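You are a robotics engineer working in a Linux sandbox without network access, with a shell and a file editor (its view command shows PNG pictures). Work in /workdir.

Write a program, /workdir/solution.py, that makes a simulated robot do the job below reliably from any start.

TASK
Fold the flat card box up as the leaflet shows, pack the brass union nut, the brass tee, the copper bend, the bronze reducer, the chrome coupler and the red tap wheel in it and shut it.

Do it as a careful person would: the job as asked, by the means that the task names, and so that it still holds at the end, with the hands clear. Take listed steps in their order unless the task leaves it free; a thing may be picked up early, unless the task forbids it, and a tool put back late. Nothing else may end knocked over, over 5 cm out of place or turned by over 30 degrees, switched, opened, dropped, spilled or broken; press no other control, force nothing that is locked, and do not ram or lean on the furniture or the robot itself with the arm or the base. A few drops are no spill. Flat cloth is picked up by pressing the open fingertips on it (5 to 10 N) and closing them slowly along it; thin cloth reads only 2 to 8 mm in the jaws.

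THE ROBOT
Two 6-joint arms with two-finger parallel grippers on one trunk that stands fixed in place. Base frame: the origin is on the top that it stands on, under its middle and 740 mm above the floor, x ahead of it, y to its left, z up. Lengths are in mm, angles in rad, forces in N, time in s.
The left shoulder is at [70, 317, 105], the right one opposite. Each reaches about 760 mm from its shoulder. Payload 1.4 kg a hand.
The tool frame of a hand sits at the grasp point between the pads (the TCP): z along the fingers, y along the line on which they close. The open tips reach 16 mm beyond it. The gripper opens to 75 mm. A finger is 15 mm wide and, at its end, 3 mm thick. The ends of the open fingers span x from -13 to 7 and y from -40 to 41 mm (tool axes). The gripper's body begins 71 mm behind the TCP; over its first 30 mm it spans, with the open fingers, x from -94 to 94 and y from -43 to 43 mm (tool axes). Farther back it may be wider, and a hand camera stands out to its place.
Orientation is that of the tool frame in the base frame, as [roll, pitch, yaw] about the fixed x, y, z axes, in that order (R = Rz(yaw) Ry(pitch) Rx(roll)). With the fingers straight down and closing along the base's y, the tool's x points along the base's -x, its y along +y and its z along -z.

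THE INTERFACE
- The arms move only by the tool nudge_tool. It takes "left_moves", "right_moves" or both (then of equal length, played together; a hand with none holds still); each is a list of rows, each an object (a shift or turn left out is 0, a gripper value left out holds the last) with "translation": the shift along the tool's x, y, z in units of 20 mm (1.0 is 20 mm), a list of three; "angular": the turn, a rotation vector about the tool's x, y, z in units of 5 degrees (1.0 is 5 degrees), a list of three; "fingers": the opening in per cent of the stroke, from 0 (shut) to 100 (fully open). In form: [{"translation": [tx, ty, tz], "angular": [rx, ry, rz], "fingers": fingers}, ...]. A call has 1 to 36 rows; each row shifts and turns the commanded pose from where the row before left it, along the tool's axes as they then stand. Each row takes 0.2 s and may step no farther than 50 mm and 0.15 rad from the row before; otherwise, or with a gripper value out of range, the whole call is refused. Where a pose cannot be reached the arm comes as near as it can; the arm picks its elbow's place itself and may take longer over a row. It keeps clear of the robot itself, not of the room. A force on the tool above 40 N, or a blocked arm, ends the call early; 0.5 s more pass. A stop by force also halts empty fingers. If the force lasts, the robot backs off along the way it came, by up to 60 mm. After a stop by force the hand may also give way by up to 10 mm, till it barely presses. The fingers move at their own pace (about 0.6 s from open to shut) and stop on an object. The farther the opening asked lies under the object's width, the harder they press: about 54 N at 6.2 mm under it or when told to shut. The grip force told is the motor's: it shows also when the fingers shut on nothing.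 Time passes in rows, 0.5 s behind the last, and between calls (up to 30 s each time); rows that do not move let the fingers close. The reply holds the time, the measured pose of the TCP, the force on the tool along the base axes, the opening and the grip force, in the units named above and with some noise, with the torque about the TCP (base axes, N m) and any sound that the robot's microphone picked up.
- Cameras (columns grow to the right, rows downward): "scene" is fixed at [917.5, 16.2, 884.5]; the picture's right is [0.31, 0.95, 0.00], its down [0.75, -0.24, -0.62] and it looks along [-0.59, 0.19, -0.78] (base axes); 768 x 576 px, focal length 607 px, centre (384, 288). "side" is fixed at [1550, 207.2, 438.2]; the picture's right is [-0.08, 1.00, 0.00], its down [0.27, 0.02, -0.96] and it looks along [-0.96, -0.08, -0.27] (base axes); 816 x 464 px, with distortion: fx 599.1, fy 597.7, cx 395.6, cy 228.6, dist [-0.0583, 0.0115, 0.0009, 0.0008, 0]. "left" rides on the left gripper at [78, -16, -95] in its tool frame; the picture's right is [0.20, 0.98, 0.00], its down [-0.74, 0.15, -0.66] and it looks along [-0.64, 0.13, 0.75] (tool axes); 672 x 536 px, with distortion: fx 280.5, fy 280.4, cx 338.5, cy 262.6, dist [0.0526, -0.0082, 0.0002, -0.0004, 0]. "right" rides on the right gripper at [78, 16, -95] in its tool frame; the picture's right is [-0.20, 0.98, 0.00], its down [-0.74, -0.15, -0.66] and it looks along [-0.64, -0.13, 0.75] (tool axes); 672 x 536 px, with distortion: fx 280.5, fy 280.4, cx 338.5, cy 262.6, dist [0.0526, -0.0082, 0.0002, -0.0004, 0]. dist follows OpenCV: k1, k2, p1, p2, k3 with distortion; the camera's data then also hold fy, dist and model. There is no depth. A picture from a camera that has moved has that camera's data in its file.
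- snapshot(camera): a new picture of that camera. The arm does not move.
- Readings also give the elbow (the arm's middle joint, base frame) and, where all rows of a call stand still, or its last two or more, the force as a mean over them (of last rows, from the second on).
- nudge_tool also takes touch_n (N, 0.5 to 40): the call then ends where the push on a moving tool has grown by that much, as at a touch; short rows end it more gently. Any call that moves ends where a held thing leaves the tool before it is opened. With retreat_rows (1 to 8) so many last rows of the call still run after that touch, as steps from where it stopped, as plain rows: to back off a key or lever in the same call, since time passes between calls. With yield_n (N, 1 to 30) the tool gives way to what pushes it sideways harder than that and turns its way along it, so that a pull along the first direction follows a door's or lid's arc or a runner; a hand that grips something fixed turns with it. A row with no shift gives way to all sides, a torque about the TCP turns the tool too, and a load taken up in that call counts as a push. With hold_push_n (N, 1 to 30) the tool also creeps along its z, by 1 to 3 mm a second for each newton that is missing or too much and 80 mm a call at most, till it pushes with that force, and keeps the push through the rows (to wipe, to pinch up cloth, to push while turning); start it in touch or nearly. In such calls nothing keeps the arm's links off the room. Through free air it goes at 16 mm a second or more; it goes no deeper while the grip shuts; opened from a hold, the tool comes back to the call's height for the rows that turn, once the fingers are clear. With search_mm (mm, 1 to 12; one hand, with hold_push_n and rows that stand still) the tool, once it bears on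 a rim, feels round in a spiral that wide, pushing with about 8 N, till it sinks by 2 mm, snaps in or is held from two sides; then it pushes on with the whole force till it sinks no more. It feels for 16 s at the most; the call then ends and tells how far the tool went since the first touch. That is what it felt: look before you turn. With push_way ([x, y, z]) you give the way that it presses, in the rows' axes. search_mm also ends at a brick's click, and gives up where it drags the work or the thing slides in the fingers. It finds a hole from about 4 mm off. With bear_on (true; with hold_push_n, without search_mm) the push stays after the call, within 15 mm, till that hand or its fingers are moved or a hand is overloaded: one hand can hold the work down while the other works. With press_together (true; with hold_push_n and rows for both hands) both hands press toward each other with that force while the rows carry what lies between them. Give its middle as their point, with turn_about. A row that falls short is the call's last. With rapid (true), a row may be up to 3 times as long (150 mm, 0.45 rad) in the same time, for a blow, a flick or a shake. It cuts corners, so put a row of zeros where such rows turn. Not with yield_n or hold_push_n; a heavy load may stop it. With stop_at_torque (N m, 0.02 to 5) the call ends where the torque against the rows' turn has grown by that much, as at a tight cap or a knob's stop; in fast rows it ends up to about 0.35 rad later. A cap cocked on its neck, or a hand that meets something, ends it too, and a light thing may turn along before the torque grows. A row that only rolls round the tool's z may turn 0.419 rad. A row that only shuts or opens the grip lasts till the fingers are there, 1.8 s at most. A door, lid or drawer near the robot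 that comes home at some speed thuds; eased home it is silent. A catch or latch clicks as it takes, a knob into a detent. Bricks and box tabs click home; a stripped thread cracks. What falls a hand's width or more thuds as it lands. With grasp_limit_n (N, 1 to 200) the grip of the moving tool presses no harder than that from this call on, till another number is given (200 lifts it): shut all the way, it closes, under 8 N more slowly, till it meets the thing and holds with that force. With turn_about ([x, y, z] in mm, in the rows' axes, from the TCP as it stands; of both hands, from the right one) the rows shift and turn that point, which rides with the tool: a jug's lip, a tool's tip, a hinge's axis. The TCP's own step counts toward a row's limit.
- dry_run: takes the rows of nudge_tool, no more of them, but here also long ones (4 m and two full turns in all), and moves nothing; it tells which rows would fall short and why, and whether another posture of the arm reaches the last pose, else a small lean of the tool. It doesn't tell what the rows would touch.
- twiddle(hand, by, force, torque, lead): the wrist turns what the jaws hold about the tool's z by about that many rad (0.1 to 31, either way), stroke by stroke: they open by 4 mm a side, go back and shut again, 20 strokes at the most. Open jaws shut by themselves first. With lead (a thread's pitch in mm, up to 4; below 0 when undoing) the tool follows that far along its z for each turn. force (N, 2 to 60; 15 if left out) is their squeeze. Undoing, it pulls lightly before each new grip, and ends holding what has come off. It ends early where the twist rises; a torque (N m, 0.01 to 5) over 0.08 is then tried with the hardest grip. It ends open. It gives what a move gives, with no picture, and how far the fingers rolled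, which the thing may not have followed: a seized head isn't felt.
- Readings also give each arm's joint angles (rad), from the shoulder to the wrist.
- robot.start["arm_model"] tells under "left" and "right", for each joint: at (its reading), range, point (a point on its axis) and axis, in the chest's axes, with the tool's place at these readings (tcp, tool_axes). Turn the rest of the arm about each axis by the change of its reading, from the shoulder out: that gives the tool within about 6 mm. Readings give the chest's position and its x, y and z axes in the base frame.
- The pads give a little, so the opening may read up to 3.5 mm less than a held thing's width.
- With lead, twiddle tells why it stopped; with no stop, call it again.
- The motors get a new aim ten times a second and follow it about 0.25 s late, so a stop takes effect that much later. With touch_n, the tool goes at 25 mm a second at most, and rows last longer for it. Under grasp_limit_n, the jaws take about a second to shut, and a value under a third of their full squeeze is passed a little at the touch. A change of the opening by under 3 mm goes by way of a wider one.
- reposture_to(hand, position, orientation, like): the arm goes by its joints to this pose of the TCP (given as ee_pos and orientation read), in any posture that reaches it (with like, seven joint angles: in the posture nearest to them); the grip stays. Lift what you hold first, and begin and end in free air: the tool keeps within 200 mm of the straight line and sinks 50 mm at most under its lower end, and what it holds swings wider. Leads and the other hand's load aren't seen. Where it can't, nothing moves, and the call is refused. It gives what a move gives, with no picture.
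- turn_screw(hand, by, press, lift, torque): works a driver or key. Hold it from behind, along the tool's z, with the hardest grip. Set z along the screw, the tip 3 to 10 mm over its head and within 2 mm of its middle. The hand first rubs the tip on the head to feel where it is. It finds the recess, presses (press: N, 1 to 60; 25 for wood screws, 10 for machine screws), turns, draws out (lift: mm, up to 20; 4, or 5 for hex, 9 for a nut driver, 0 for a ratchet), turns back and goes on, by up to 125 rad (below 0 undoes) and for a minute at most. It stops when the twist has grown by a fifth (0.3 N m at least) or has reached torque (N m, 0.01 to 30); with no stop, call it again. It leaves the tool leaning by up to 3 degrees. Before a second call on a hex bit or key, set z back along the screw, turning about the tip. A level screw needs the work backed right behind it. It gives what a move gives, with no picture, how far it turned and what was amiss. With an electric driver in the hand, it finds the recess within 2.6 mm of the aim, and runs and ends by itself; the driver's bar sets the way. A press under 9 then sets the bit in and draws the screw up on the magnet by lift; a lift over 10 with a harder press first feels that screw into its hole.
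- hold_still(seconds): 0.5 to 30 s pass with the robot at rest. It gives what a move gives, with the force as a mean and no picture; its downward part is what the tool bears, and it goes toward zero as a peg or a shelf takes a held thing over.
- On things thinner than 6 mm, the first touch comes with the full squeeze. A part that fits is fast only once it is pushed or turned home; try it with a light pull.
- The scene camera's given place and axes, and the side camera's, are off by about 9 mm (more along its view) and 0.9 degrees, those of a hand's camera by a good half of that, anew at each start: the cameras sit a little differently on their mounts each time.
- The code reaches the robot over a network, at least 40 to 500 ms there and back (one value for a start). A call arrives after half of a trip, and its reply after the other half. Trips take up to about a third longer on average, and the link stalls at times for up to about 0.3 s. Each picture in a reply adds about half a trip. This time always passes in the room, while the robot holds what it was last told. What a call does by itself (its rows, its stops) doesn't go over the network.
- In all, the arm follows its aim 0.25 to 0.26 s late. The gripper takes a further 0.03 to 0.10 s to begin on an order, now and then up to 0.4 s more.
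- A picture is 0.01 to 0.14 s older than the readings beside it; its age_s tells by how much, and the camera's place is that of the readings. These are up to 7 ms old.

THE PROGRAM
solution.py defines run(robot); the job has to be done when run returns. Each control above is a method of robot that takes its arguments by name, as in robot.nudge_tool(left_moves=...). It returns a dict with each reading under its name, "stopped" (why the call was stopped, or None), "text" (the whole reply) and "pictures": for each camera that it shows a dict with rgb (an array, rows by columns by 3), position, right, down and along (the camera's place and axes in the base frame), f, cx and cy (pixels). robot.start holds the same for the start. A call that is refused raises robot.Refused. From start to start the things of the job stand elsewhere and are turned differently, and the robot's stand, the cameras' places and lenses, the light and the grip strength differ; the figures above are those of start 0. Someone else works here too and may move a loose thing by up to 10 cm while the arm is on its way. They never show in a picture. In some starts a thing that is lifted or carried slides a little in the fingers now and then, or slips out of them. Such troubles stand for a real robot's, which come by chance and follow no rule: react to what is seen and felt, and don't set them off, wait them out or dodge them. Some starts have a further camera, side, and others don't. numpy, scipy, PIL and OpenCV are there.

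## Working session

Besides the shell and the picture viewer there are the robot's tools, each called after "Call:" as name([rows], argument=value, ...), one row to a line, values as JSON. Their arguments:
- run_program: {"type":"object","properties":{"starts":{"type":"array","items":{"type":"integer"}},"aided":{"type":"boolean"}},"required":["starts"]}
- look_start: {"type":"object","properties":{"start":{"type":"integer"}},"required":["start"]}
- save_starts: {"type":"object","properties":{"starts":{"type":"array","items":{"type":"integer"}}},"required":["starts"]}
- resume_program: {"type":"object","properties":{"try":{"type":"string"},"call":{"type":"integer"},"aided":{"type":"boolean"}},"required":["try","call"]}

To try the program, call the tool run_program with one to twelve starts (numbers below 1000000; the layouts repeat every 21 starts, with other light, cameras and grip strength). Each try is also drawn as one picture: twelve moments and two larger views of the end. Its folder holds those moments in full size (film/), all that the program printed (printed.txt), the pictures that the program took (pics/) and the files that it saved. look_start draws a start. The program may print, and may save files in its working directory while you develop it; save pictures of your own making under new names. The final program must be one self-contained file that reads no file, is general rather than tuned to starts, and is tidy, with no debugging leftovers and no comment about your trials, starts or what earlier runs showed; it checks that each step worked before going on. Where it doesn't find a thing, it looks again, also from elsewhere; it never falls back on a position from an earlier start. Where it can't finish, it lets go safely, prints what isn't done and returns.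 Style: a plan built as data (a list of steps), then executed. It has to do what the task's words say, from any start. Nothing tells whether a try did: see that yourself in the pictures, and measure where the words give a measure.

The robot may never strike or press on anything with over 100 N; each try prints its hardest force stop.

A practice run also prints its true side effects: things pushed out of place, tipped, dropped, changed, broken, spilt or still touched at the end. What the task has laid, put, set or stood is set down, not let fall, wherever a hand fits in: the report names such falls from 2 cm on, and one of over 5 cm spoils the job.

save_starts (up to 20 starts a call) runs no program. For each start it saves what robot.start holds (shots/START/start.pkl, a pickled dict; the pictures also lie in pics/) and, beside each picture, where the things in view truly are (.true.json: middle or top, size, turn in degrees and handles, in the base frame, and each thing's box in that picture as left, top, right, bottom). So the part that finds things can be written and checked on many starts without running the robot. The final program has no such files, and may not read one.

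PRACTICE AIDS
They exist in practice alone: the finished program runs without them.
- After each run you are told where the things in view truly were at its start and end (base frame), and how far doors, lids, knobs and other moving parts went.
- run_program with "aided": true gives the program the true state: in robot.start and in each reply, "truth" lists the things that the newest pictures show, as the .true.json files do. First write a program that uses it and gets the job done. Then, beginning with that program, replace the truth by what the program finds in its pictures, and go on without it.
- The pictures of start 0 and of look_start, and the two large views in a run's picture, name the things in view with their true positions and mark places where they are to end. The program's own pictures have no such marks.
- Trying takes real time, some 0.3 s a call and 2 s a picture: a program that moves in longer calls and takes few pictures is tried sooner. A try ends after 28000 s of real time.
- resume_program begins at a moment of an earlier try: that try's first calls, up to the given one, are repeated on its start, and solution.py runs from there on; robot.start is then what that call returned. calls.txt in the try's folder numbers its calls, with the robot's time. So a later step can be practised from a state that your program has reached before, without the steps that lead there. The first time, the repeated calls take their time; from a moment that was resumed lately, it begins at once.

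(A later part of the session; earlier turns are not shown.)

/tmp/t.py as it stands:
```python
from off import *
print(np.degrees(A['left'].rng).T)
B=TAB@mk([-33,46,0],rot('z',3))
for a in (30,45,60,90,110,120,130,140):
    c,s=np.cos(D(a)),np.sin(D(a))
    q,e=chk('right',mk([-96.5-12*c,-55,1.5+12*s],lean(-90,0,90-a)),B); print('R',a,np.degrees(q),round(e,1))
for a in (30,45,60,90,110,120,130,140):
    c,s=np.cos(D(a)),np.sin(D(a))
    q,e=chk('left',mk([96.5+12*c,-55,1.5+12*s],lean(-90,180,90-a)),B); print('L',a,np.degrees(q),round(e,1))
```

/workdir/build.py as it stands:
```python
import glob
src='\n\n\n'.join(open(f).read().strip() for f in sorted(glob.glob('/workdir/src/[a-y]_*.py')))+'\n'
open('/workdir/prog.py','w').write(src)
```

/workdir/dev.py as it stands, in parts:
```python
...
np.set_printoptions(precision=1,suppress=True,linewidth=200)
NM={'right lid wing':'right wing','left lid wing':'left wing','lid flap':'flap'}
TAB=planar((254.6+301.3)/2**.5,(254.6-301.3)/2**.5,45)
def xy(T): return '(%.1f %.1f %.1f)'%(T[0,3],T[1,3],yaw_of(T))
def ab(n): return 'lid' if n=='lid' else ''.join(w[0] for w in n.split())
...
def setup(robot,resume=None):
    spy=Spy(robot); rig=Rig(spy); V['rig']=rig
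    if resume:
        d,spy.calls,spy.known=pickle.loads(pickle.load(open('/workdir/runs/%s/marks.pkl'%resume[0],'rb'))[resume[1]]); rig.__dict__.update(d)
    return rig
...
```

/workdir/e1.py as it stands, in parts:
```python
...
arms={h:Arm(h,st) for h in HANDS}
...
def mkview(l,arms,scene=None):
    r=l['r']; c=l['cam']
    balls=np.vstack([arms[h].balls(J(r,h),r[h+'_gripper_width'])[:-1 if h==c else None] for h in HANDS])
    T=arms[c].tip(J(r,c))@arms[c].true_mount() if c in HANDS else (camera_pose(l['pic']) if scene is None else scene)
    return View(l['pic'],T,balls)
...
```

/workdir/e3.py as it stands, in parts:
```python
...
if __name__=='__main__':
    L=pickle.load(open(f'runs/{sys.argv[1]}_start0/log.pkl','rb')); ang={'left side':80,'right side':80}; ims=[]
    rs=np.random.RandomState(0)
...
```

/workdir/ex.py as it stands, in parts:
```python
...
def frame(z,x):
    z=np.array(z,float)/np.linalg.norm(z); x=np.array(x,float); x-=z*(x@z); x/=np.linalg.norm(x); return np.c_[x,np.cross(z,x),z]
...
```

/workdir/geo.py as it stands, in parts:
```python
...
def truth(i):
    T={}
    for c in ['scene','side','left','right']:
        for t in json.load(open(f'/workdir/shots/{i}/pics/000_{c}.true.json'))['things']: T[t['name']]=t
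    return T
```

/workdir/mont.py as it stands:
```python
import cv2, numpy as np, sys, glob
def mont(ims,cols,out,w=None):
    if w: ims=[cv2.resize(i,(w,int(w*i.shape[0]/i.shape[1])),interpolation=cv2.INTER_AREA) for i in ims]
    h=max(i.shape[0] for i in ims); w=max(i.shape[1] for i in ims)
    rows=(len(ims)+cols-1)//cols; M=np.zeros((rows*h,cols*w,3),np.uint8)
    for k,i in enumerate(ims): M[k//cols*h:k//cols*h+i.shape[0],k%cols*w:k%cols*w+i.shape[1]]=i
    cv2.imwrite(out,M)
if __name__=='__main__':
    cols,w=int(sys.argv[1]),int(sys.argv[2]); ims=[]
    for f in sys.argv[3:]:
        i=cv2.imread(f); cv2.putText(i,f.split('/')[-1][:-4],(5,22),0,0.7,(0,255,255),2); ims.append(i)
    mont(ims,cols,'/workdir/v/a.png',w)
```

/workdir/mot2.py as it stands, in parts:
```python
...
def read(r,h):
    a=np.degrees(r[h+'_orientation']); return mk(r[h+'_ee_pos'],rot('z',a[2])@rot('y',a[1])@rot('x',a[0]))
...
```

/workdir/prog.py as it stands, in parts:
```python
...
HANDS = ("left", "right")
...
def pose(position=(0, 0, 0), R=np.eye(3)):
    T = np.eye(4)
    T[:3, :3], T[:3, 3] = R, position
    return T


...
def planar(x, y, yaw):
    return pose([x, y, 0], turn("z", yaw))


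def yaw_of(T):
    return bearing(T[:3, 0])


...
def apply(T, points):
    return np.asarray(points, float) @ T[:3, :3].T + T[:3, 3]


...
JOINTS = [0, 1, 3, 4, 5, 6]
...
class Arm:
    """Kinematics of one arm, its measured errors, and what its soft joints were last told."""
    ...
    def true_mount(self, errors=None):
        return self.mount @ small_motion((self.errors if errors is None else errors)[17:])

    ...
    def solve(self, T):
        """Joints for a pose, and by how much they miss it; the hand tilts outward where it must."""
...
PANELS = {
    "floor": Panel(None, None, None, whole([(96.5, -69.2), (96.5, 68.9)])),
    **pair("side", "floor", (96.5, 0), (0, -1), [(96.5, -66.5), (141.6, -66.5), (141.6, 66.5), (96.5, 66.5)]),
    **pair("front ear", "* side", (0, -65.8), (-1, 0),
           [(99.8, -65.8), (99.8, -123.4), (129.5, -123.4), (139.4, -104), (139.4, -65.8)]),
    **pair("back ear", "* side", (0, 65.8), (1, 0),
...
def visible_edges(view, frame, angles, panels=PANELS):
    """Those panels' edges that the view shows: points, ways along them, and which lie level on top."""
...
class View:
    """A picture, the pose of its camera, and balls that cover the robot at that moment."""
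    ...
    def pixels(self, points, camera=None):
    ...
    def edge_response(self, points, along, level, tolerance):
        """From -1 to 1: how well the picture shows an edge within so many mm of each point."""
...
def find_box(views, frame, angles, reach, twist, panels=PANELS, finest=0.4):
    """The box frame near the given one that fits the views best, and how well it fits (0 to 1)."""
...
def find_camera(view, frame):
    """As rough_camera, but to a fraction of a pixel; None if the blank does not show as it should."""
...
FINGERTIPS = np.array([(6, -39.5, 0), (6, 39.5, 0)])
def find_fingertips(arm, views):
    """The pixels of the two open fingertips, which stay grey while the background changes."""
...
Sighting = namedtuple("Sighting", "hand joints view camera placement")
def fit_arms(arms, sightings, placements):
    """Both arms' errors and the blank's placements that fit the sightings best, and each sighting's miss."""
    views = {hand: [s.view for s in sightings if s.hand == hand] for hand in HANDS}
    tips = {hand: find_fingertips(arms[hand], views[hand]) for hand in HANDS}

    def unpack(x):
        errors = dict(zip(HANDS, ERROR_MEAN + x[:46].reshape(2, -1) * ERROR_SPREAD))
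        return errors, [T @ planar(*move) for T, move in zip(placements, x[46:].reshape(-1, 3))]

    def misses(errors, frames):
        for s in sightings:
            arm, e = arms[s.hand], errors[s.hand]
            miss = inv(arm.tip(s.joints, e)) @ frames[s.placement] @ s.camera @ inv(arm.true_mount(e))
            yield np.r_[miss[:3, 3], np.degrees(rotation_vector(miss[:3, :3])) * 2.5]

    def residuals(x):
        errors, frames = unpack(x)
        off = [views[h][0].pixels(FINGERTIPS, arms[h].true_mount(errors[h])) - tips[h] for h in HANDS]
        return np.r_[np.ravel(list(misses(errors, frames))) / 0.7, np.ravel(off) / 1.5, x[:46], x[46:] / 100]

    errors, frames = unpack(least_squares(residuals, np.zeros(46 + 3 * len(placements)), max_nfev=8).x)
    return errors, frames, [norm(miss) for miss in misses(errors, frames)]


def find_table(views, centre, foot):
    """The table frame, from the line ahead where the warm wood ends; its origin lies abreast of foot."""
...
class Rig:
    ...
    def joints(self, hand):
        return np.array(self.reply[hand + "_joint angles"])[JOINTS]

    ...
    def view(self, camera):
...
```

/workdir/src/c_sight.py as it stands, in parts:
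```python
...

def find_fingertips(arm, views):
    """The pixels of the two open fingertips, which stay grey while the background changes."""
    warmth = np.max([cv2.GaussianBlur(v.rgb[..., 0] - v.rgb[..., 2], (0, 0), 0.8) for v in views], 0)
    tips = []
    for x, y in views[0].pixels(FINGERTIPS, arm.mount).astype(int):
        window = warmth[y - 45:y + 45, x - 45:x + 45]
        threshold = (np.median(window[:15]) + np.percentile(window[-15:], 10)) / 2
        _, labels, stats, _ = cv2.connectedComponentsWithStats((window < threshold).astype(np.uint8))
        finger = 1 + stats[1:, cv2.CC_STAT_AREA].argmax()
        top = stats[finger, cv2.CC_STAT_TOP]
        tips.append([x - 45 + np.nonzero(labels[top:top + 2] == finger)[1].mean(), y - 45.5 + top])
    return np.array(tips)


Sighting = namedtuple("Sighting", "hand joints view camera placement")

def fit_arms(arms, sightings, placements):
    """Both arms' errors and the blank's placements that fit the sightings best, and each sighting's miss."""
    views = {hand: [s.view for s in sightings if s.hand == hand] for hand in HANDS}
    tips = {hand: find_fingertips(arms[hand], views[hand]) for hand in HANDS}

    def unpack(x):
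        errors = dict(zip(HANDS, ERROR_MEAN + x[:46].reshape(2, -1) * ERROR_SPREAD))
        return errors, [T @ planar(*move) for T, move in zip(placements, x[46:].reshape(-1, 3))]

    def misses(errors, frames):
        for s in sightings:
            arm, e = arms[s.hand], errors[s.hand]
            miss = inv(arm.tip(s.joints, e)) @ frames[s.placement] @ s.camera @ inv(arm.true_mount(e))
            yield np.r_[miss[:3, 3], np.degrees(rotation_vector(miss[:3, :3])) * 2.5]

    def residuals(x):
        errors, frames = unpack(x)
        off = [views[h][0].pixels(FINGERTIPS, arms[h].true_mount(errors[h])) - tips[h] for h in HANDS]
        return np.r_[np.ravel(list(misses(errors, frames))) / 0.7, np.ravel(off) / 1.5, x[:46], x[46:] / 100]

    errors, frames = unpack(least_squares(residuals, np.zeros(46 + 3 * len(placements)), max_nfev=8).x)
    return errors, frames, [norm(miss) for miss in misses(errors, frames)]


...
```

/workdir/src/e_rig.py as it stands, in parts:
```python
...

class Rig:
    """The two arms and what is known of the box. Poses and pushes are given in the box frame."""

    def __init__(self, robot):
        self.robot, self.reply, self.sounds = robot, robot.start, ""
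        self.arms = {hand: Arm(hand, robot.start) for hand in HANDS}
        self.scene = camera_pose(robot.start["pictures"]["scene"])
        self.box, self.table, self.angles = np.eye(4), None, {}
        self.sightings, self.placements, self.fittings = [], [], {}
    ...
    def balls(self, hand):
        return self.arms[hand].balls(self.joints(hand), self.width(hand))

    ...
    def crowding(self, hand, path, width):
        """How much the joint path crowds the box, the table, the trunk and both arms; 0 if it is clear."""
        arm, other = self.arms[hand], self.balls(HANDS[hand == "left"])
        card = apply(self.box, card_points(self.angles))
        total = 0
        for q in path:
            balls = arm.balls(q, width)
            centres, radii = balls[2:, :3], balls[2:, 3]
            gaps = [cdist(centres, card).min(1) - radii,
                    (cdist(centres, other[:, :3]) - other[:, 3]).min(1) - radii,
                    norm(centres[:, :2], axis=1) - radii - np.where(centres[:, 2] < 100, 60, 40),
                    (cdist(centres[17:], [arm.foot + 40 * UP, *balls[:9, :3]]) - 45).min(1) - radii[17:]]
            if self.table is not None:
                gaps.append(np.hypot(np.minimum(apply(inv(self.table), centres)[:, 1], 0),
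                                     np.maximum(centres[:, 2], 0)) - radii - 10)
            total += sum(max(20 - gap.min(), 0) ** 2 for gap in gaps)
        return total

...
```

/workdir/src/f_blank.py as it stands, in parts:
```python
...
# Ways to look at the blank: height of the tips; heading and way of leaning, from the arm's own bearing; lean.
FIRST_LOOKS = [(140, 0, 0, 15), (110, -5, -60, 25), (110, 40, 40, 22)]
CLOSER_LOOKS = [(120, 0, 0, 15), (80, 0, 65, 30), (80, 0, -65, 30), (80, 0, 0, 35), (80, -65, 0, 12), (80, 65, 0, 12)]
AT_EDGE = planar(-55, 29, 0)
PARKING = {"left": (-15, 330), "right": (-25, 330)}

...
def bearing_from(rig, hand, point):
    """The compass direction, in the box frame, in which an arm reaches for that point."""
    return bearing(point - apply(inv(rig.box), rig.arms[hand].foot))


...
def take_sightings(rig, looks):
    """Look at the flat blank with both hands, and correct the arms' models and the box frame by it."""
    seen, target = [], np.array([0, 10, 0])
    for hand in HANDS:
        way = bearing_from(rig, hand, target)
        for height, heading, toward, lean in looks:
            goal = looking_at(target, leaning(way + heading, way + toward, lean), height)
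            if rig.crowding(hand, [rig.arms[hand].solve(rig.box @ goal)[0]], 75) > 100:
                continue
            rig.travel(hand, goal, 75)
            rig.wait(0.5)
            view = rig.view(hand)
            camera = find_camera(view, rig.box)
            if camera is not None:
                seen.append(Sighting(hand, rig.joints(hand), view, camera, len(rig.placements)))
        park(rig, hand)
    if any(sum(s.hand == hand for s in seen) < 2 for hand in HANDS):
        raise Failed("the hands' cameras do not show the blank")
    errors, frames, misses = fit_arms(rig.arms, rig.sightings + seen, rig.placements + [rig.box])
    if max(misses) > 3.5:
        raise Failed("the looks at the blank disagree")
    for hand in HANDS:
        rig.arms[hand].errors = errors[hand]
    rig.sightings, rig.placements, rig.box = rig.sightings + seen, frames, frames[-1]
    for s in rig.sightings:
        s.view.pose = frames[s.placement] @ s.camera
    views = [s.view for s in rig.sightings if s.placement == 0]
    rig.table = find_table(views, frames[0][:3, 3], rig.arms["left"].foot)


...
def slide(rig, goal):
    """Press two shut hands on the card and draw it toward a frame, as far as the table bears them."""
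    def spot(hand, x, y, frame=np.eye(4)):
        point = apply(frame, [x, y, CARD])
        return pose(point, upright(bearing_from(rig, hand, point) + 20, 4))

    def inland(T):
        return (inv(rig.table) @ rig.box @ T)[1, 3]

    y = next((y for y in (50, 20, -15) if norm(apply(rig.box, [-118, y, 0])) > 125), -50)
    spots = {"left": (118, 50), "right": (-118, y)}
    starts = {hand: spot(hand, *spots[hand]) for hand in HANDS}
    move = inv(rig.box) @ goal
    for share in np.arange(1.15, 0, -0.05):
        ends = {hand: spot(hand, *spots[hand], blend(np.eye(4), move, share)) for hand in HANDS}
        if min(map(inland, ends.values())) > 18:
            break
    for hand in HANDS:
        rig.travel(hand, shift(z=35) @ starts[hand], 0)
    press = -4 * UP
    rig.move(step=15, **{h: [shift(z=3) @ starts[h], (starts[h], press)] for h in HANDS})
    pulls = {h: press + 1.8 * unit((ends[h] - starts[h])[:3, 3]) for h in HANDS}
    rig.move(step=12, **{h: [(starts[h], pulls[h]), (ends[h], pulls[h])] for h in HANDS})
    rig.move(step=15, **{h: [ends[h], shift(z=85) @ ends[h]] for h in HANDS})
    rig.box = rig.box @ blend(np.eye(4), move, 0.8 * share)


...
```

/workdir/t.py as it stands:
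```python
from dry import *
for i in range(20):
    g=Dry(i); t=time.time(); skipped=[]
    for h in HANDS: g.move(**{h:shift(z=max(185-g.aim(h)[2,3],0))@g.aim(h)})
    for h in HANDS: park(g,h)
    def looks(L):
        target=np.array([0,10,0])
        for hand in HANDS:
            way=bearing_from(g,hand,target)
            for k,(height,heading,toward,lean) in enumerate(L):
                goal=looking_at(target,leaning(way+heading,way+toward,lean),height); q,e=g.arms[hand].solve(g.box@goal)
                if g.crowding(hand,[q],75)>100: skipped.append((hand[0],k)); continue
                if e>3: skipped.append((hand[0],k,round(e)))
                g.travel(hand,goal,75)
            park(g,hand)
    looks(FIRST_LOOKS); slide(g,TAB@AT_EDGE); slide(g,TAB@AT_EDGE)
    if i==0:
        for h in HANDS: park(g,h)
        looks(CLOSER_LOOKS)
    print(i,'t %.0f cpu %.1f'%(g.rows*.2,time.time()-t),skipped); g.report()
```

```bash
cd /workdir; sed -i 's/least_squares(residuals, np.zeros(46 + 3 \* len(placements)), max_nfev=8)/least_squares(residuals, np.zeros(46 + 3 * len(placements)), method="lm", ftol=1e-3)/' src/c_sight.py; python3 build.py; cat > off2.py <<'E'
from prog import *
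import pickle,time,glob,sys
from mont import mont
from geo import truth
np.set_printoptions(precision=1,suppress=True,linewidth=200)
TAB=planar((254.6+301.3)/2**.5,(254.6-301.3)/2**.5,45)
NM={'right lid wing':'right wing','left lid wing':'left wing','lid flap':'flap'}
def xy(T): return '(%.1f %.1f %.1f)'%(T[0,3],T[1,3],yaw_of(T))
def folder(n): return sorted(glob.glob('/workdir/runs/'+n+'*'))[0]
def load(n):
    f=folder(n); L,R=pickle.load(open(f+'/log.pkl','rb'))
    for l in L: l['dir']=f
    return L,R
def vw(l):
    p=dict(l['pic']); p['rgb']=cv2.imread(l['dir']+'/views/%03d.png'%l['file'])[:,:,::-1]
    return View(p,l['pose'].copy(),l['balls'])
def J(r,h): return np.array(r[h+'_joint angles'])[JOINTS]
def draw(v,frame,angles,panels=PANELS,txt=''):
    im=v.rgb[:,:,::-1].astype(np.uint8).copy()
    p,a,lv=visible_edges(v,frame,angles,panels)
    if len(p):
        r=v.edge_response(apply(frame,p)[None],a@frame[:3,:3].T,lv,.7)[0]
        for (x,y),q in zip(v.pixels(apply(frame,p)),r): cv2.circle(im,(int(round(x)),int(round(y))),2,(0,255,0) if q>.25 else (255,0,0),-1)
    cv2.putText(im,txt,(5,520),0,1,(0,255,255),2)
    return im
E
cat > e2.py <<'E'
from off2 import *
ims=[]
for i in (12,10):
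    L,R=load('043_start%d'%i); st=pickle.load(open(f'shots/{i}/start.pkl','rb')); arms={h:Arm(h,st) for h in HANDS}; S=[]
    for l in L[2:]:
        v=vw(l); c=find_camera(v,l['box']); S.append(Sighting(l['cam'],J(l['r'],l['cam']),v,c,0)); ims.append(draw(v,v.pose@inv(c),{}))
    t=time.time(); e,f,m=fit_arms(arms,S,[l['box']]); print(xy(inv(TAB)@f[0]),np.array(m),time.time()-t)
    for h in HANDS:
        print(e[h]); v=[s.view for s in S if s.hand==h]; tp=find_fingertips(arms[h],v); print(tp.ravel(),v[0].pixels(FINGERTIPS,arms[h].true_mount(e[h])).ravel())
        for s,im in zip(S,ims[-5:]):
            if s.hand==h:
                for p in tp: cv2.circle(im,tuple(p.round().astype(int)),4,(0,0,255),1)
    for s in S: s.view.pose=f[0]@s.camera
    t=time.time(); T=find_table([s.view for s in S],f[0][:3,3],arms['left'].foot); print('table',xy(inv(TAB)@T),'box in table',xy(inv(T)@f[0]),time.time()-t)
    for r in R: print(r['h'][0],r['err'].round(2),r['drag']) if i==10 else 0
mont(ims,5,'v/a.png',400)
E
python3 e2.py
```

```text
(-29.6 163.8 -36.7) [3.6 4.4 5.6 1.2 1.1] 0.34844326972961426
[ 2.   3.4 -5.7  0.8  2.  -4.4  0.  -0.2  0.3  0.2  1.4  0.4 -5.1  0.2 -4.7  0.5 -1.5 10.7 -0.4 18.5  0.5 -0.8 -1.1]
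[208.8 196.5 413.8 244.5] [216.8 203.7 411.1 241.3]
[-3.4 -1.3  0.9  1.7 -0.1 -0.   0.   0.   0.3  0.5  0.7  0.4  4.9 -0.2 -0.  -0.1 -0.3  0.3 -0.4  6.1  0.1 -0.2 -0.1]
[252.5 240.5 426.  210.5] [252.3 240.4 426.3 210.4]
table (-34.3 -20.3 -4.0) box in table (-8.2 184.0 -32.7) 1.7765567302703857
(-43.7 181.1 14.9) [4.2 4.4 5.4 2.9 2.9] 0.3340718746185303
[ 0.8  4.5 -7.5  1.8 -1.1 -2.6  0.  -0.2  0.2  0.2  1.4  0.4 -1.9 22.  -4.5  0.1 -1.2 11.3  1.7 14.6  0.5 -0.7 -0.7]
[211.2 196.5 412.5 239.5] [220.  202.5 408.3 238. ]
[ -1.3   3.7  -6.9   3.1   2.2   3.1   0.    0.1   0.    0.5   1.3   0.4   2.  -22.   -3.7  -0.1  -0.5   5.7  -1.5  14.7   0.5   0.7  -2. ]
[223.3 233.5 418.5 220.5] [229.3 240.8 415.8 215.3]
table (-37.4 -14.4 -4.4) box in table (-21.2 194.5 19.3) 1.695918321609497
l [ 0.1 -0.1 -0.1 -0.1  0.1  0. ] [-0.3 -1.  -1.   1.  -0.6 -0.2]
r [ 0.1 -0.5  0.3  0.1 -0.  -0. ] [-0.3 -1.  -1.   1.  -0.5 -0.2]
l [ 0.2  0.3 -0.7  0.5  0.  -0.1] [ 1. -1.  1. -1.  1. -1.]
r [-0.3  0.1 -0.1  0.4  0.2 -0.4] [-1. -1.  1. -1.  1. -1.]
l [-0.  -0.6  0.3  0.  -0.3 -0.9] [ 1. -1.  1. -1.  1. -1.]
l [-0.1 -0.1  0.1  0.   0.3  0.2] [-1.  1. -1.  1. -1. -1.]
l [-0.2 -0.2  0.3 -0.2 -0.4 -0. ] [ 1. -1.  1. -1.  1.  1.]
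l [-0.1 -0.1  0.3  0.   0.1 -0.2] [-1.  1. -1.  1. -1. -1.]
r [ 0.  -0.3  0.1  0.3  0.1 -0.4] [ 1. -1.  1. -1.  1. -1.]
r [-0.2 -0.1  0.7 -0.2 -0.  -0.1] [-1.  1.  1. -1. -1. -1.]
r [ 0.   0.5 -0.1  0.1  0.  -0. ] [-1.  1. -1.  1.  1.  1.]
```

View /workdir/v/a.png

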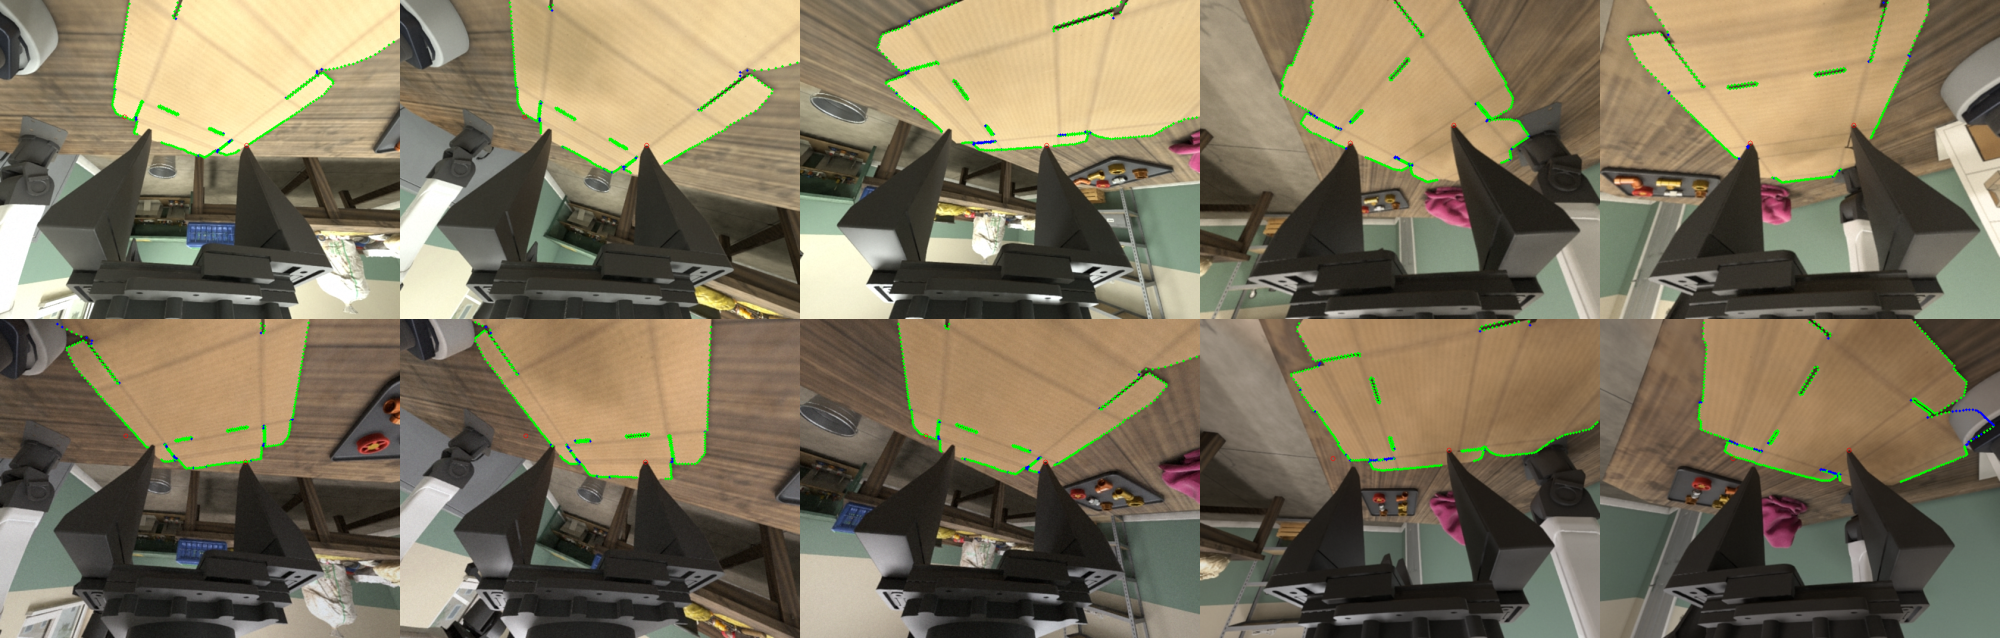

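```bash
cd /workdir; python3 - <<'E'
s=open('src/c_sight.py').read()
i=s.index('def find_fingertips'); j=s.index('Sighting =')
s=s[:i]+'''def find_fingertips(arm, views):
    """The pixels of the two open fingertips, which stay dark while the card passes behind them."""
    cardness = np.max([cv2.GaussianBlur(np.exp(view.cardness), (0, 0), 0.7) for view in views], 0)
    tips = []
    for x, y in views[0].pixels(FINGERTIPS, arm.mount).astype(int):
        window = cardness[y - 40:y + 50, x - 40:x + 40]
        threshold = (np.median(window[:30]) + np.percentile(window[-15:], 10)) / 2
        _, labels, stats, _ = cv2.connectedComponentsWithStats((window < threshold).astype(np.uint8))
        finger = 1 + stats[1:, cv2.CC_STAT_AREA].argmax()
        top = stats[finger, cv2.CC_STAT_TOP]
        tips.append([x - 40 + np.nonzero(labels[top:top + 2] == finger)[1].mean(), y - 40.5 + top])
    return np.array(tips)


'''+s[j:]
s=s.replace('''    views = {hand: [s.view for s in sightings if s.hand == hand] for hand in HANDS}
    tips = {hand: find_fingertips(arms[hand], views[hand]) for hand in HANDS}
''','''    views = {hand: [s.view for s in sightings if s.hand == hand] for hand in HANDS}
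    tips = {hand: find_fingertips(arms[hand], views[hand]) for hand in HANDS}
    sightings = [s for s in sightings if s.camera is not None]
''')
open('src/c_sight.py','w').write(s)
s=open('src/f_blank.py').read()
s=s.replace("FIRST_LOOKS = [(140, 0, 0, 15), (110, -5, -60, 25), (110, 40, 40, 22)]","FIRST_LOOKS = [(140, 0, 0, 15), (110, 5, -60, 20), (50, 10, 0, 5), (110, 40, 40, 22)]")
s=s.replace('''            camera = find_camera(view, rig.box)
            if camera is not None:
                seen.append(Sighting(hand, rig.joints(hand), view, camera, len(rig.placements)))
''','''            seen.append(Sighting(hand, rig.joints(hand), view, find_camera(view, rig.box), len(rig.placements)))
''').replace("sum(s.hand == hand for s in seen) < 2","sum(s.hand == hand and s.camera is not None for s in seen) < 2")
s=s.replace('''    for s in rig.sightings:
        s.view.pose = frames[s.placement] @ s.camera
    views = [s.view for s in rig.sightings if s.placement == 0]
''','''    views = []
    for s in rig.sightings:
        if s.placement == 0 and s.camera is not None:
            s.view.pose = frames[0] @ s.camera
            views.append(s.view)
''').replace("bearing_from(rig, hand, point) + 20, 4)","bearing_from(rig, hand, point) - 10, 4)")
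open('src/f_blank.py','w').write(s)
E
python3 build.py; python3 t.py | grep -v "{'tray': [-0-9]*}" | cut -c1-70 | paste -sd' ' | cut -c1-1500; python3 e1.py | tail -10
```

```text
0 t 94 cpu 0.8 [('r', 2)] 1 t 51 cpu 0.5 [('r', 2)] 2 t 49 cpu 0.5 [] 3 t 50 cpu 0.5 [('r', 2)] 4 t 52 cpu 0.6 [] 5 t 52 cpu 0.5 []     11 travel r 3 {'other': 14} 6 t 52 cpu 0.5 [] 7 t 51 cpu 0.6 [] 8 t 52 cpu 0.6 []     16 move l+r 5 {'pole': 23, 'tray': -7}     17 move l+r 18 {'pole': 23, 'tray': -7} 9 t 50 cpu 0.5 [('r', 1)] 10 t 51 cpu 0.6 [] 11 t 51 cpu 0.5 [] 12 t 53 cpu 0.8 []     15 travel r 21 {'other': 14} 13 t 50 cpu 0.6 [('r', 1)]     15 move l+r 5 {'pole': 24}     16 move l+r 16 {'pole': 24} 14 t 51 cpu 0.5 [] 15 t 51 cpu 0.5 [('r', 2)] 16 t 51 cpu 0.6 []     16 move l+r 5 {'pole': 19, 'tray': -1}     17 move l+r 17 {'pole': 19, 'tray': -1} 17 t 49 cpu 0.5 [('r', 1)] 18 t 51 cpu 0.5 [('r', 2)]     14 travel r 19 {'pole': 9}     15 move l+r 5 {'pole': 9, 'tray': -11}     16 move l+r 23 {'pole': 9, 'tray': -11} 19 t 53 cpu 0.5 []
right 0.31s [0.74 0.59 0.18] [ 0.19 -0.16 -0.05] 74.9 [ -44.03 -119.56   78.2 ]
right 0.28s [ 0.35 -0.47 -0.43] [-0.14 -0.06 -0.07] 74.9 [ -44.82 -116.73   79.27]
right 0.42s [0.6  0.27 0.52] [ 0.08 -0.1  -0.09] 74.9 [-64.87 -40.8   47.77]
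right 0.20s [ 0.93 -0.31 -0.33] [-0.07 -0.16 -0.07] 74.9 [-66.48 -35.01  49.11]
right 0.47s [-0.55 -0.57  1.  ] [0.01 0.13 0.1 ] 74.9 [-68.95 -30.93  55.57]
right 0.30s [ 0.26  0.48 -0.2 ] [ 0.09 -0.02 -0.04] 74.9 [-63.58 -43.15  55.05]
right 0.29s [ 0.35  0.33 -0.21] [ 0.08 -0.07 -0.02] 74.9 [ 19.07 -84.6   32.67]
right 0.25s [ 0.25  0.32 -0.03] [ 0.07 -0.06  0.03] 74.9 [-152.85  -67.66   33.19]
right 0.44s [1.07 0.19 0.01] [ 0.05 -0.18 -0.08] 74.9 [-49.97 -48.56 124.41]
right 0.52s [0.04 0.16 0.3 ] [ 0.04  0.01 -0.02] 74.9 [-45.38 -49.29 118.3 ]Traceback (most recent call last):
  File "/workdir/e1.py", line 22, in <module>
    t=time.time(); fr,miss=fit_arms(arms,S,[B]); print(time.time()-t,fr[0][:2,3],yaw_of(fr[0]),np.array(miss))
                   ^^^^^^^
ValueError: too many values to unpack (expected 2)
```

```bash
cd /workdir; python3 - <<'E'
s=open('src/f_blank.py').read()
s=s.replace('''"left": (-15, 330)''','''"left": (0, 330)''')
s=s.replace('''    y = next((y for y in (50, 20, -15) if norm(apply(rig.box, [-118, y, 0])) > 125), -50)
    spots = {"left": (118, 50), "right": (-118, y)}
''','''    def clear_of_trunk(place):
        arm = rig.arms["right"]
        return trunk_gaps(arm.balls(arm.solve(rig.box @ spot("right", *place))[0], 0)).min() > 15

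    places = [(-118, 50), (-118, 15), (-118, -20), (-115, -55), (-80, -90)]
    spots = {"left": (118, 50), "right": next(filter(clear_of_trunk, places), places[-1])}
''').replace("bearing_from(rig, hand, point) - 10, 4)","bearing_from(rig, hand, point), 4)")
open('src/f_blank.py','w').write(s)
s=open('src/e_rig.py').read()
s=s.replace('''                    norm(centres[:, :2], axis=1) - radii - np.where(centres[:, 2] < 100, 60, 40),
''','''                    trunk_gaps(balls),
''').replace('''class Rig:''','''def trunk_gaps(balls):
    return norm(balls[:, :2], axis=1) - balls[:, 3] - np.where(balls[:, 2] < 100, 60, 40)


class Rig:''')
open('src/e_rig.py','w').write(s)
E
sed -i 's/fr,miss=fit_arms(arms,S,\[B\]);/er,fr,miss=fit_arms(arms,S,[B]); [setattr(arms[h],"errors",er[h]) for h in HANDS];/' e1.py
python3 build.py; python3 t.py | grep -v "{'tray': [-0-9]*}" | cut -c1-70 | paste -sd' ' | cut -c1-1500; python3 e1.py | tail -10
```

```text
0 t 97 cpu 0.8 [('r', 2, 6)] 1 t 53 cpu 0.6 [] 2 t 50 cpu 0.5 [] 3 t 51 cpu 0.6 [] 4 t 52 cpu 0.6 [] 5 t 52 cpu 0.5 [] 6 t 53 cpu 0.6 [] 7 t 51 cpu 0.6 [] 8 t 52 cpu 0.6 [] 9 t 51 cpu 0.6 [('r', 1)] 10 t 51 cpu 0.6 [] 11 t 52 cpu 0.5 [] 12 t 54 cpu 0.6 [] 13 t 51 cpu 0.5 [('r', 1)] 14 t 51 cpu 0.5 [] 15 t 52 cpu 0.5 [] 16 t 52 cpu 0.6 [] 17 t 50 cpu 0.5 [('r', 1)] 18 t 52 cpu 0.5 [] 19 t 53 cpu 0.6 []
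right 0.52s [0.04 0.16 0.3 ] [ 0.04  0.01 -0.02] 74.9 [-45.38 -49.29 118.3 ]
1.79176926612854 [259.86 141.09] 38.71089692475307 [1.04 0.38 1.38 0.91 0.97 1.22 1.04 1.   0.73 1.01 0.89 0.7  0.9  1.02 0.84 0.64 0.88 1.18 1.07 1.47 1.27 1.3  0.86 0.24 1.22 1.93 1.74 0.61]
[ 1.34 -0.52 -1.32 -2.69  1.8  -3.82  0.    0.04  0.34  0.59  0.71  0.42 -1.92 -4.08  1.87  0.29  0.07 -1.56  2.64  8.94  0.42 -0.47 -0.07]
[[255.   204.5 ]
 [432.11 235.5 ]] [[254.68 203.79]
 [432.31 235.48]]
[-0.56 -1.71  0.02  0.5   1.57  2.46  0.    0.08  0.21  0.36  1.04  0.4   1.89  4.1  -2.74  0.21 -0.27  4.26 -0.47 -4.32 -0.27  0.37  0.11]
[[249.25 240.5 ]
 [407.5  213.5 ]] [[248.35 240.67]
 [408.5  212.67]]
```

Call:
run_program(starts=[12], aided=true)

```text
start 12: the program ran to its end; ended at 63 s after 35 calls; force stops 0; side effects: none; picture: runs/044_start12/film.png
truly, at the start (base frame, mm): flat card box middle [245.0, 79.0, 2.0], turned 12.0 degrees; brass union nut middle [471.0, 332.0, 12.0], turned -20.0 degrees; flat card box inside top [245.0, 81.0, 3.0], turned 12.0 degrees; brass tee middle [529.0, 310.0, 14.0], turned -20.0 degrees; copper bend middle [596.0, 287.0, 13.0], turned -20.0 degrees; bronze reducer middle [495.0, 398.0, 14.0], turned -20.0 degrees; chrome coupler middle [554.0, 377.0, 14.0], turned -20.0 degrees; red tap wheel middle [612.0, 356.0, 13.0], turned -20.0 degrees; pink t-shirt middle [312.0, 496.0, 31.0], its own corners (two of the hem, then the upper outer ends) [[379.0, 426.0, 2.0], [313.0, 468.0, 1.0], [385.0, 569.0, 1.0], [317.0, 393.0, 3.0]], the middle of its top edge [300.0, 590.0, 2.0], 18% lying open; flat card box inner wall middle [276.0, -61.0, 2.0], turned to 0.0 degrees (shut 90.0, open 0.0); flat card box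 wall top middle [271.0, -36.0, 2.0], turned to -0.0 degrees (shut 90.0, open 0.0); flat card box lid flap middle [190.0, 333.0, 2.0], turned to 0.0 degrees (shut 90.0, open 0.0); flat card box right front ear middle [382.0, 12.0, 2.0], turned to -0.0 degrees (shut 90.0, open 0.0); flat card box front wall middle [265.0, -11.0, 2.0], turned to -0.0 degrees (shut 90.0, open 0.0); flat card box left front ear middle [149.0, -39.0, 2.0], turned to -0.0 degrees (shut 90.0, open 0.0); flat card box right lid wing middle [313.0, 279.0, 2.0], turned to 0.0 degrees (shut 90.0, open 0.0)
truly, at the end (base frame, mm): flat card box middle [245.0, 79.0, 2.0], turned 12.0 degrees; brass union nut middle [471.0, 332.0, 12.0], turned -20.0 degrees; flat card box inside top [245.0, 81.0, 3.0], turned 12.0 degrees; brass tee middle [529.0, 310.0, 14.0], turned -20.0 degrees; copper bend middle [596.0, 287.0, 13.0], turned -20.0 degrees; bronze reducer middle [495.0, 398.0, 14.0], turned -20.0 degrees; chrome coupler middle [554.0, 377.0, 14.0], turned -20.0 degrees; red tap wheel middle [612.0, 356.0, 13.0], turned -20.0 degrees; flat card box right back ear middle [342.0, 193.0, 2.0], turned to 0.0 degrees (shut 90.0, open 0.0); flat card box right side middle [362.0, 104.0, 2.0], turned to 0.0 degrees (shut 90.0, open 0.0); flat card box back wall middle [226.0, 169.0, 2.0], turned to -0.0 degrees (shut 90.0, open 0.0); flat card box right lid wing middle [313.0, 279.0, 2.0], turned to 0.0 degrees (shut 90.0, open 0.0); flat card box right front ear middle [382.0, 12.0, 2.0], turned to -0.0 degrees (shut 90.0, open 0.0); flat card box lid middle [208.0, 253.0, 2.0], turned to -0.0 degrees (shut 90.0, open 0.0); flat card box front wall middle [265.0, -11.0, 2.0], turned to -0.0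 degrees (shut 90.0, open 0.0); flat card box wall top middle [271.0, -36.0, 2.0], turned to -0.0 degrees (shut 90.0, open 0.0)
truly, parts that move: flat card box inner wall turns from 90 (shut) to 0 (open) degrees: 0 at the start, 0 to 0 on the way, 0 at the end; flat card box wall top turns from 90 (shut) to 0 (open) degrees: -0 at the start, -0 to -0 on the way, -0 at the end; flat card box lid flap turns from 90 (shut) to 0 (open) degrees: 0 at the start, 0 to 0 on the way, 0 at the end; flat card box right front ear turns from 90 (shut) to 0 (open) degrees: -0 at the start, -0 to -0 on the way, -0 at the end; flat card box front wall turns from 90 (shut) to 0 (open) degrees: -0 at the start, -0 to -0 on the way, -0 at the end; flat card box left front ear turns from 90 (shut) to 0 (open) degrees: -0 at the start, -0 to -0 on the way, -0 at the end; flat card box right lid wing turns from 90 (shut) to 0 (open) degrees: 0 at the start, 0 to 0 on the way, 0 at the end; flat card box right side turns from 90 (shut) to 0 (open) degrees: 0 at the start, 0 to 0 on the way, 0 at the end
STEP 0 find call 0 t 0 real 0
   view 0 s true (-25.5 183.9 -33.0) 
     search_box (-53.7 186.6 -32.4) q0.31 2.1s
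   view 1 s true (-25.5 183.9 -33.0) 
     search_box (-54.2 185.7 -32.4) q0.31 2.0s
   view 2 l true (-25.5 183.9 -33.0) 
   view 3 l true (-25.5 183.9 -33.0) 
   view 4 l true (-25.5 183.9 -33.0) 
   view 5 l true (-25.5 183.9 -33.0) 
   view 6 r true (-25.5 183.9 -33.0) 
   view 7 r true (-25.5 183.9 -33.0) 
   view 8 r true (-25.5 183.9 -33.0) 
   view 9 r true (-25.5 183.9 -33.0) 
     fit_arms (-31.5 186.1 -34.2) misses [0.7 0.7 0.5 1.  0.7 1.  0.5 0.9] 0.5s
     find_table (-14.7 1.5 -1.8) 2.5s
STEP 1 edge call 32 t 52 real 74
  !! 34 right hand out of reach, approached as far as the arm can: row 20 (row 20: the arm would meet the other arm; short by 7.0 mm and 0.017 rad) / the right forearm leant on s
  !! 35 the right forearm leant on something, up to 10 N
Traceback (most recent call last):
  File "/workdir/prog.py", line 748, in travel
    self.play({hand: [(q, NO_PUSH) for q in best[1][1:]]}, {hand: width})
    ~~~~~~~~~^^^^^^^^^^^^^^^^^^^^^^^^^^^^^^^^^^^^^^^^^^^^^^^^^^^^^^^^^^^^
  File "/workdir/dev.py", line 36, in play
    try: _play(rig,paths,widths)
         ~~~~~^^^^^^^^^^^^^^^^^^
  File "/workdir/prog.py", line 688, in play
    raise Failed("an arm could not reach its pose")
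prog.Failed: an arm could not reach its pose
```

```bash
cd /workdir; ls runs/044_start12/film; grep '!!' runs/044_start12/printed.txt; python3 mont.py 2 768 runs/044_start12/film/*1[01]*.png 2>&1 | tail -1; cat > e2.py <<'E'
from off2 import *
L,R=load('044')
st=pickle.load(open(f'shots/12/start.pkl','rb')); 
d,_,_=pickle.loads(pickle.load(open('runs/044_start12/marks.pkl','rb'))[1]); arms=d['arms']
q={}
for r in R[-3:]:
    print(r['h'],r['at'][:3,3],r['aim'][:3,3],r['err'],np.degrees(r['q'])); q[r['h']]=r['q']+np.radians(r['err'])
b={h:arms[h].balls(q[h],0) for h in HANDS}
D=cdist(b['left'][:,:3],b['right'][:,:3])-b['left'][:,3:]-b['right'][:,3]; print(D.min(),np.unravel_index(D.argmin(),D.shape))
print(trunk_gaps(b['right']).round()); print(b['right'][[8,12,15,18,-1]],b['left'][[8,12,15,18,-1]])
E
python3 e2.py
```

```text
00_0s.png
01_3s.png
02_8s.png
03_10s.png
04_15s.png
05_20s.png
06_34s.png
07_39s.png
08_45s.png
09_52s.png
10_61s.png
11_63s.png
  !! 34 right hand out of reach, approached as far as the arm can: row 20 (row 20: the arm would meet the other arm; short by 7.0 mm and 0.017 rad) / the right forearm leant on s
  !! 35 the right forearm leant on something, up to 10 N
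right [  25.3 -519.4  166.4] [  23.3 -517.   170. ] [-0.2  0.8 -0.1 -0.4 -0.2 -0.2] [-25.    8.6  78.5  75.5  90.   -0. ]
left [115.1  52.   36.9] [117.9  50.   37.9] [-0.1 -0.4  0.9 -0.2 -0.1  0.2] [25.3 19.6 97.5 59.8 87.3  1.3]
right [-115.2   60.7  212.2] [-115.2   60.7  212.2] [0. 0. 0. 0. 0. 0.] [83.3 25.6 47.4 80.2 89.9  0.8]
30.33968716156646 (np.int64(10), np.int64(31))
[205. 206. 206. 189. 171. 154. 138. 121. 105. 105.  76.  51.  33.  25.  30.  46.  46.  67.  92. 114. 109. 103.  94.  85. 117. 113. 109. 103.  96.  86.  60. 121. 100.  76.  63.  18.]
[[  81.3 -164.3  343.3   38. ]
 [  96.5  -54.8  404.    38. ]
 [ 111.8   54.8  464.8   38. ]
 [ 120.8  119.2  411.8   38. ]
 [  82.3    0.5  291.7   24. ]] [[152.6 247.8 354.2  38. ]
 [261.4 192.6 322.1  38. ]
 [370.1 137.4 290.   38. ]
 [409.  117.7 218.4  38. ]
 [259.4 175.2 150.2  24. ]]
```

View /workdir/runs/044_start12/film.png

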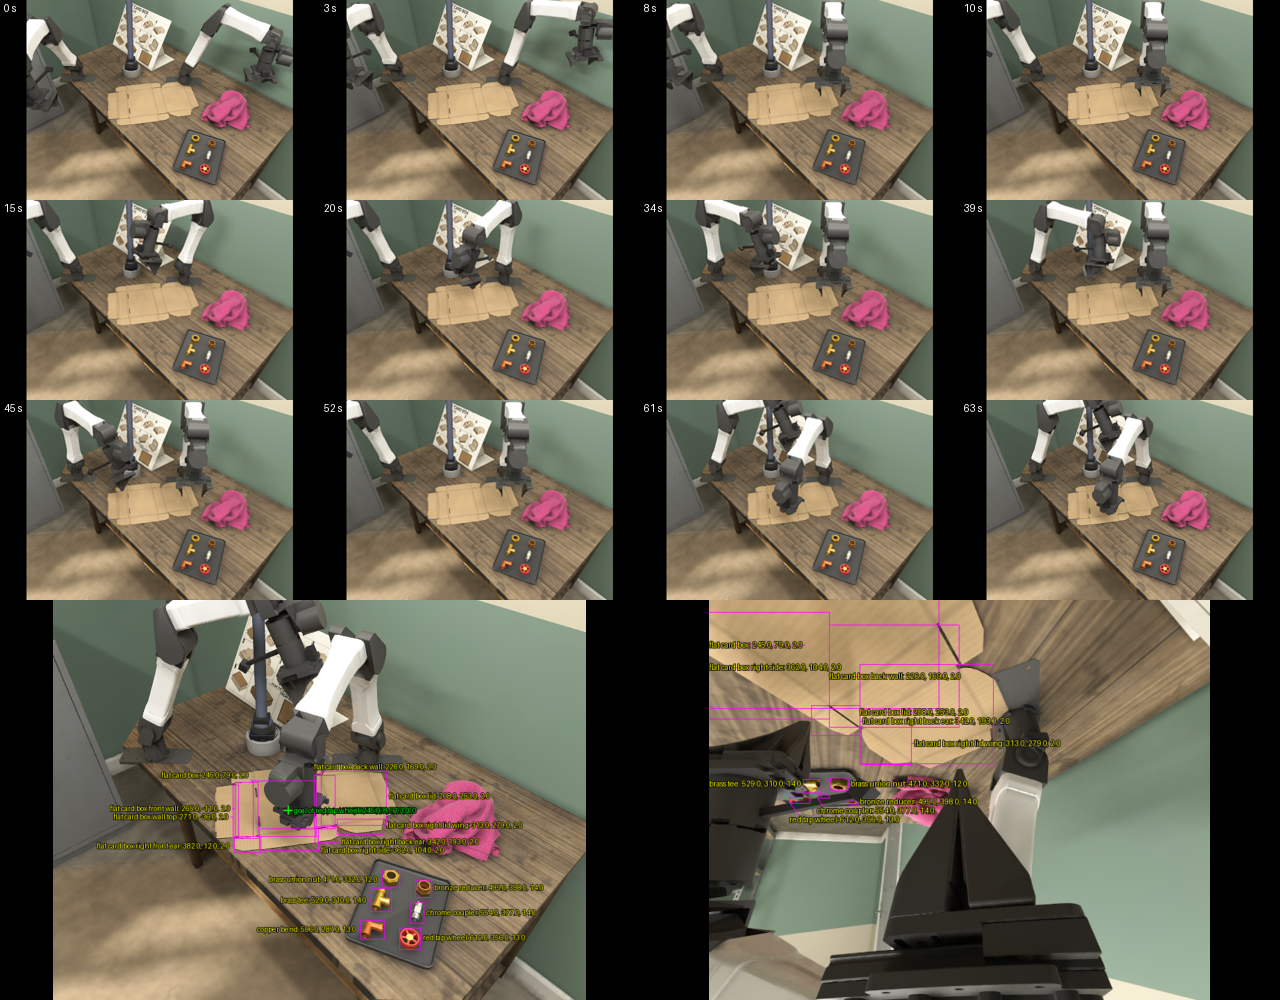

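```bash
cd /workdir; tail -3 runs/044_start12/calls.txt | cut -c1-400; cat > e2.py <<'E'
from e1 import *
from geo import truth
from mont import mont
ims=[]
for i in (3,5,8,14,1,11):
    st=pickle.load(open(f'shots/{i}/start.pkl','rb')); arms={h:Arm(h,st) for h in HANDS}
    v=mkview(dict(r=st,cam='scene',pic=st['pictures']['scene']),arms)
    b=truth(i)['flat card box']; B=planar(*b['centre'][:2],b['yaw']); f,q=find_box([v],B,{},40,4); v.pose=B@find_camera(v,f)
    im=v.rgb[...,::-1].astype(np.uint8).copy()
    for z in range(0,900,100): cv2.circle(im,tuple(v.pixels(np.array([0,0,z])).astype(int)),4,(0,0,255),-1)
    for c in v.balls:
        cv2.circle(im,tuple(v.pixels(c[:3]).astype(int)),int(c[3]*v.focal[0]/norm(c[:3]-v.pose[:3,3])),(0,255,0),1)
    ims.append(im)
mont(ims,3,'v/a.png',660)
E
python3 e2.py
```

```text
33 56.6 s nudge_tool
34 61.5 s nudge_tool
35 62.5 s reposture_to
```

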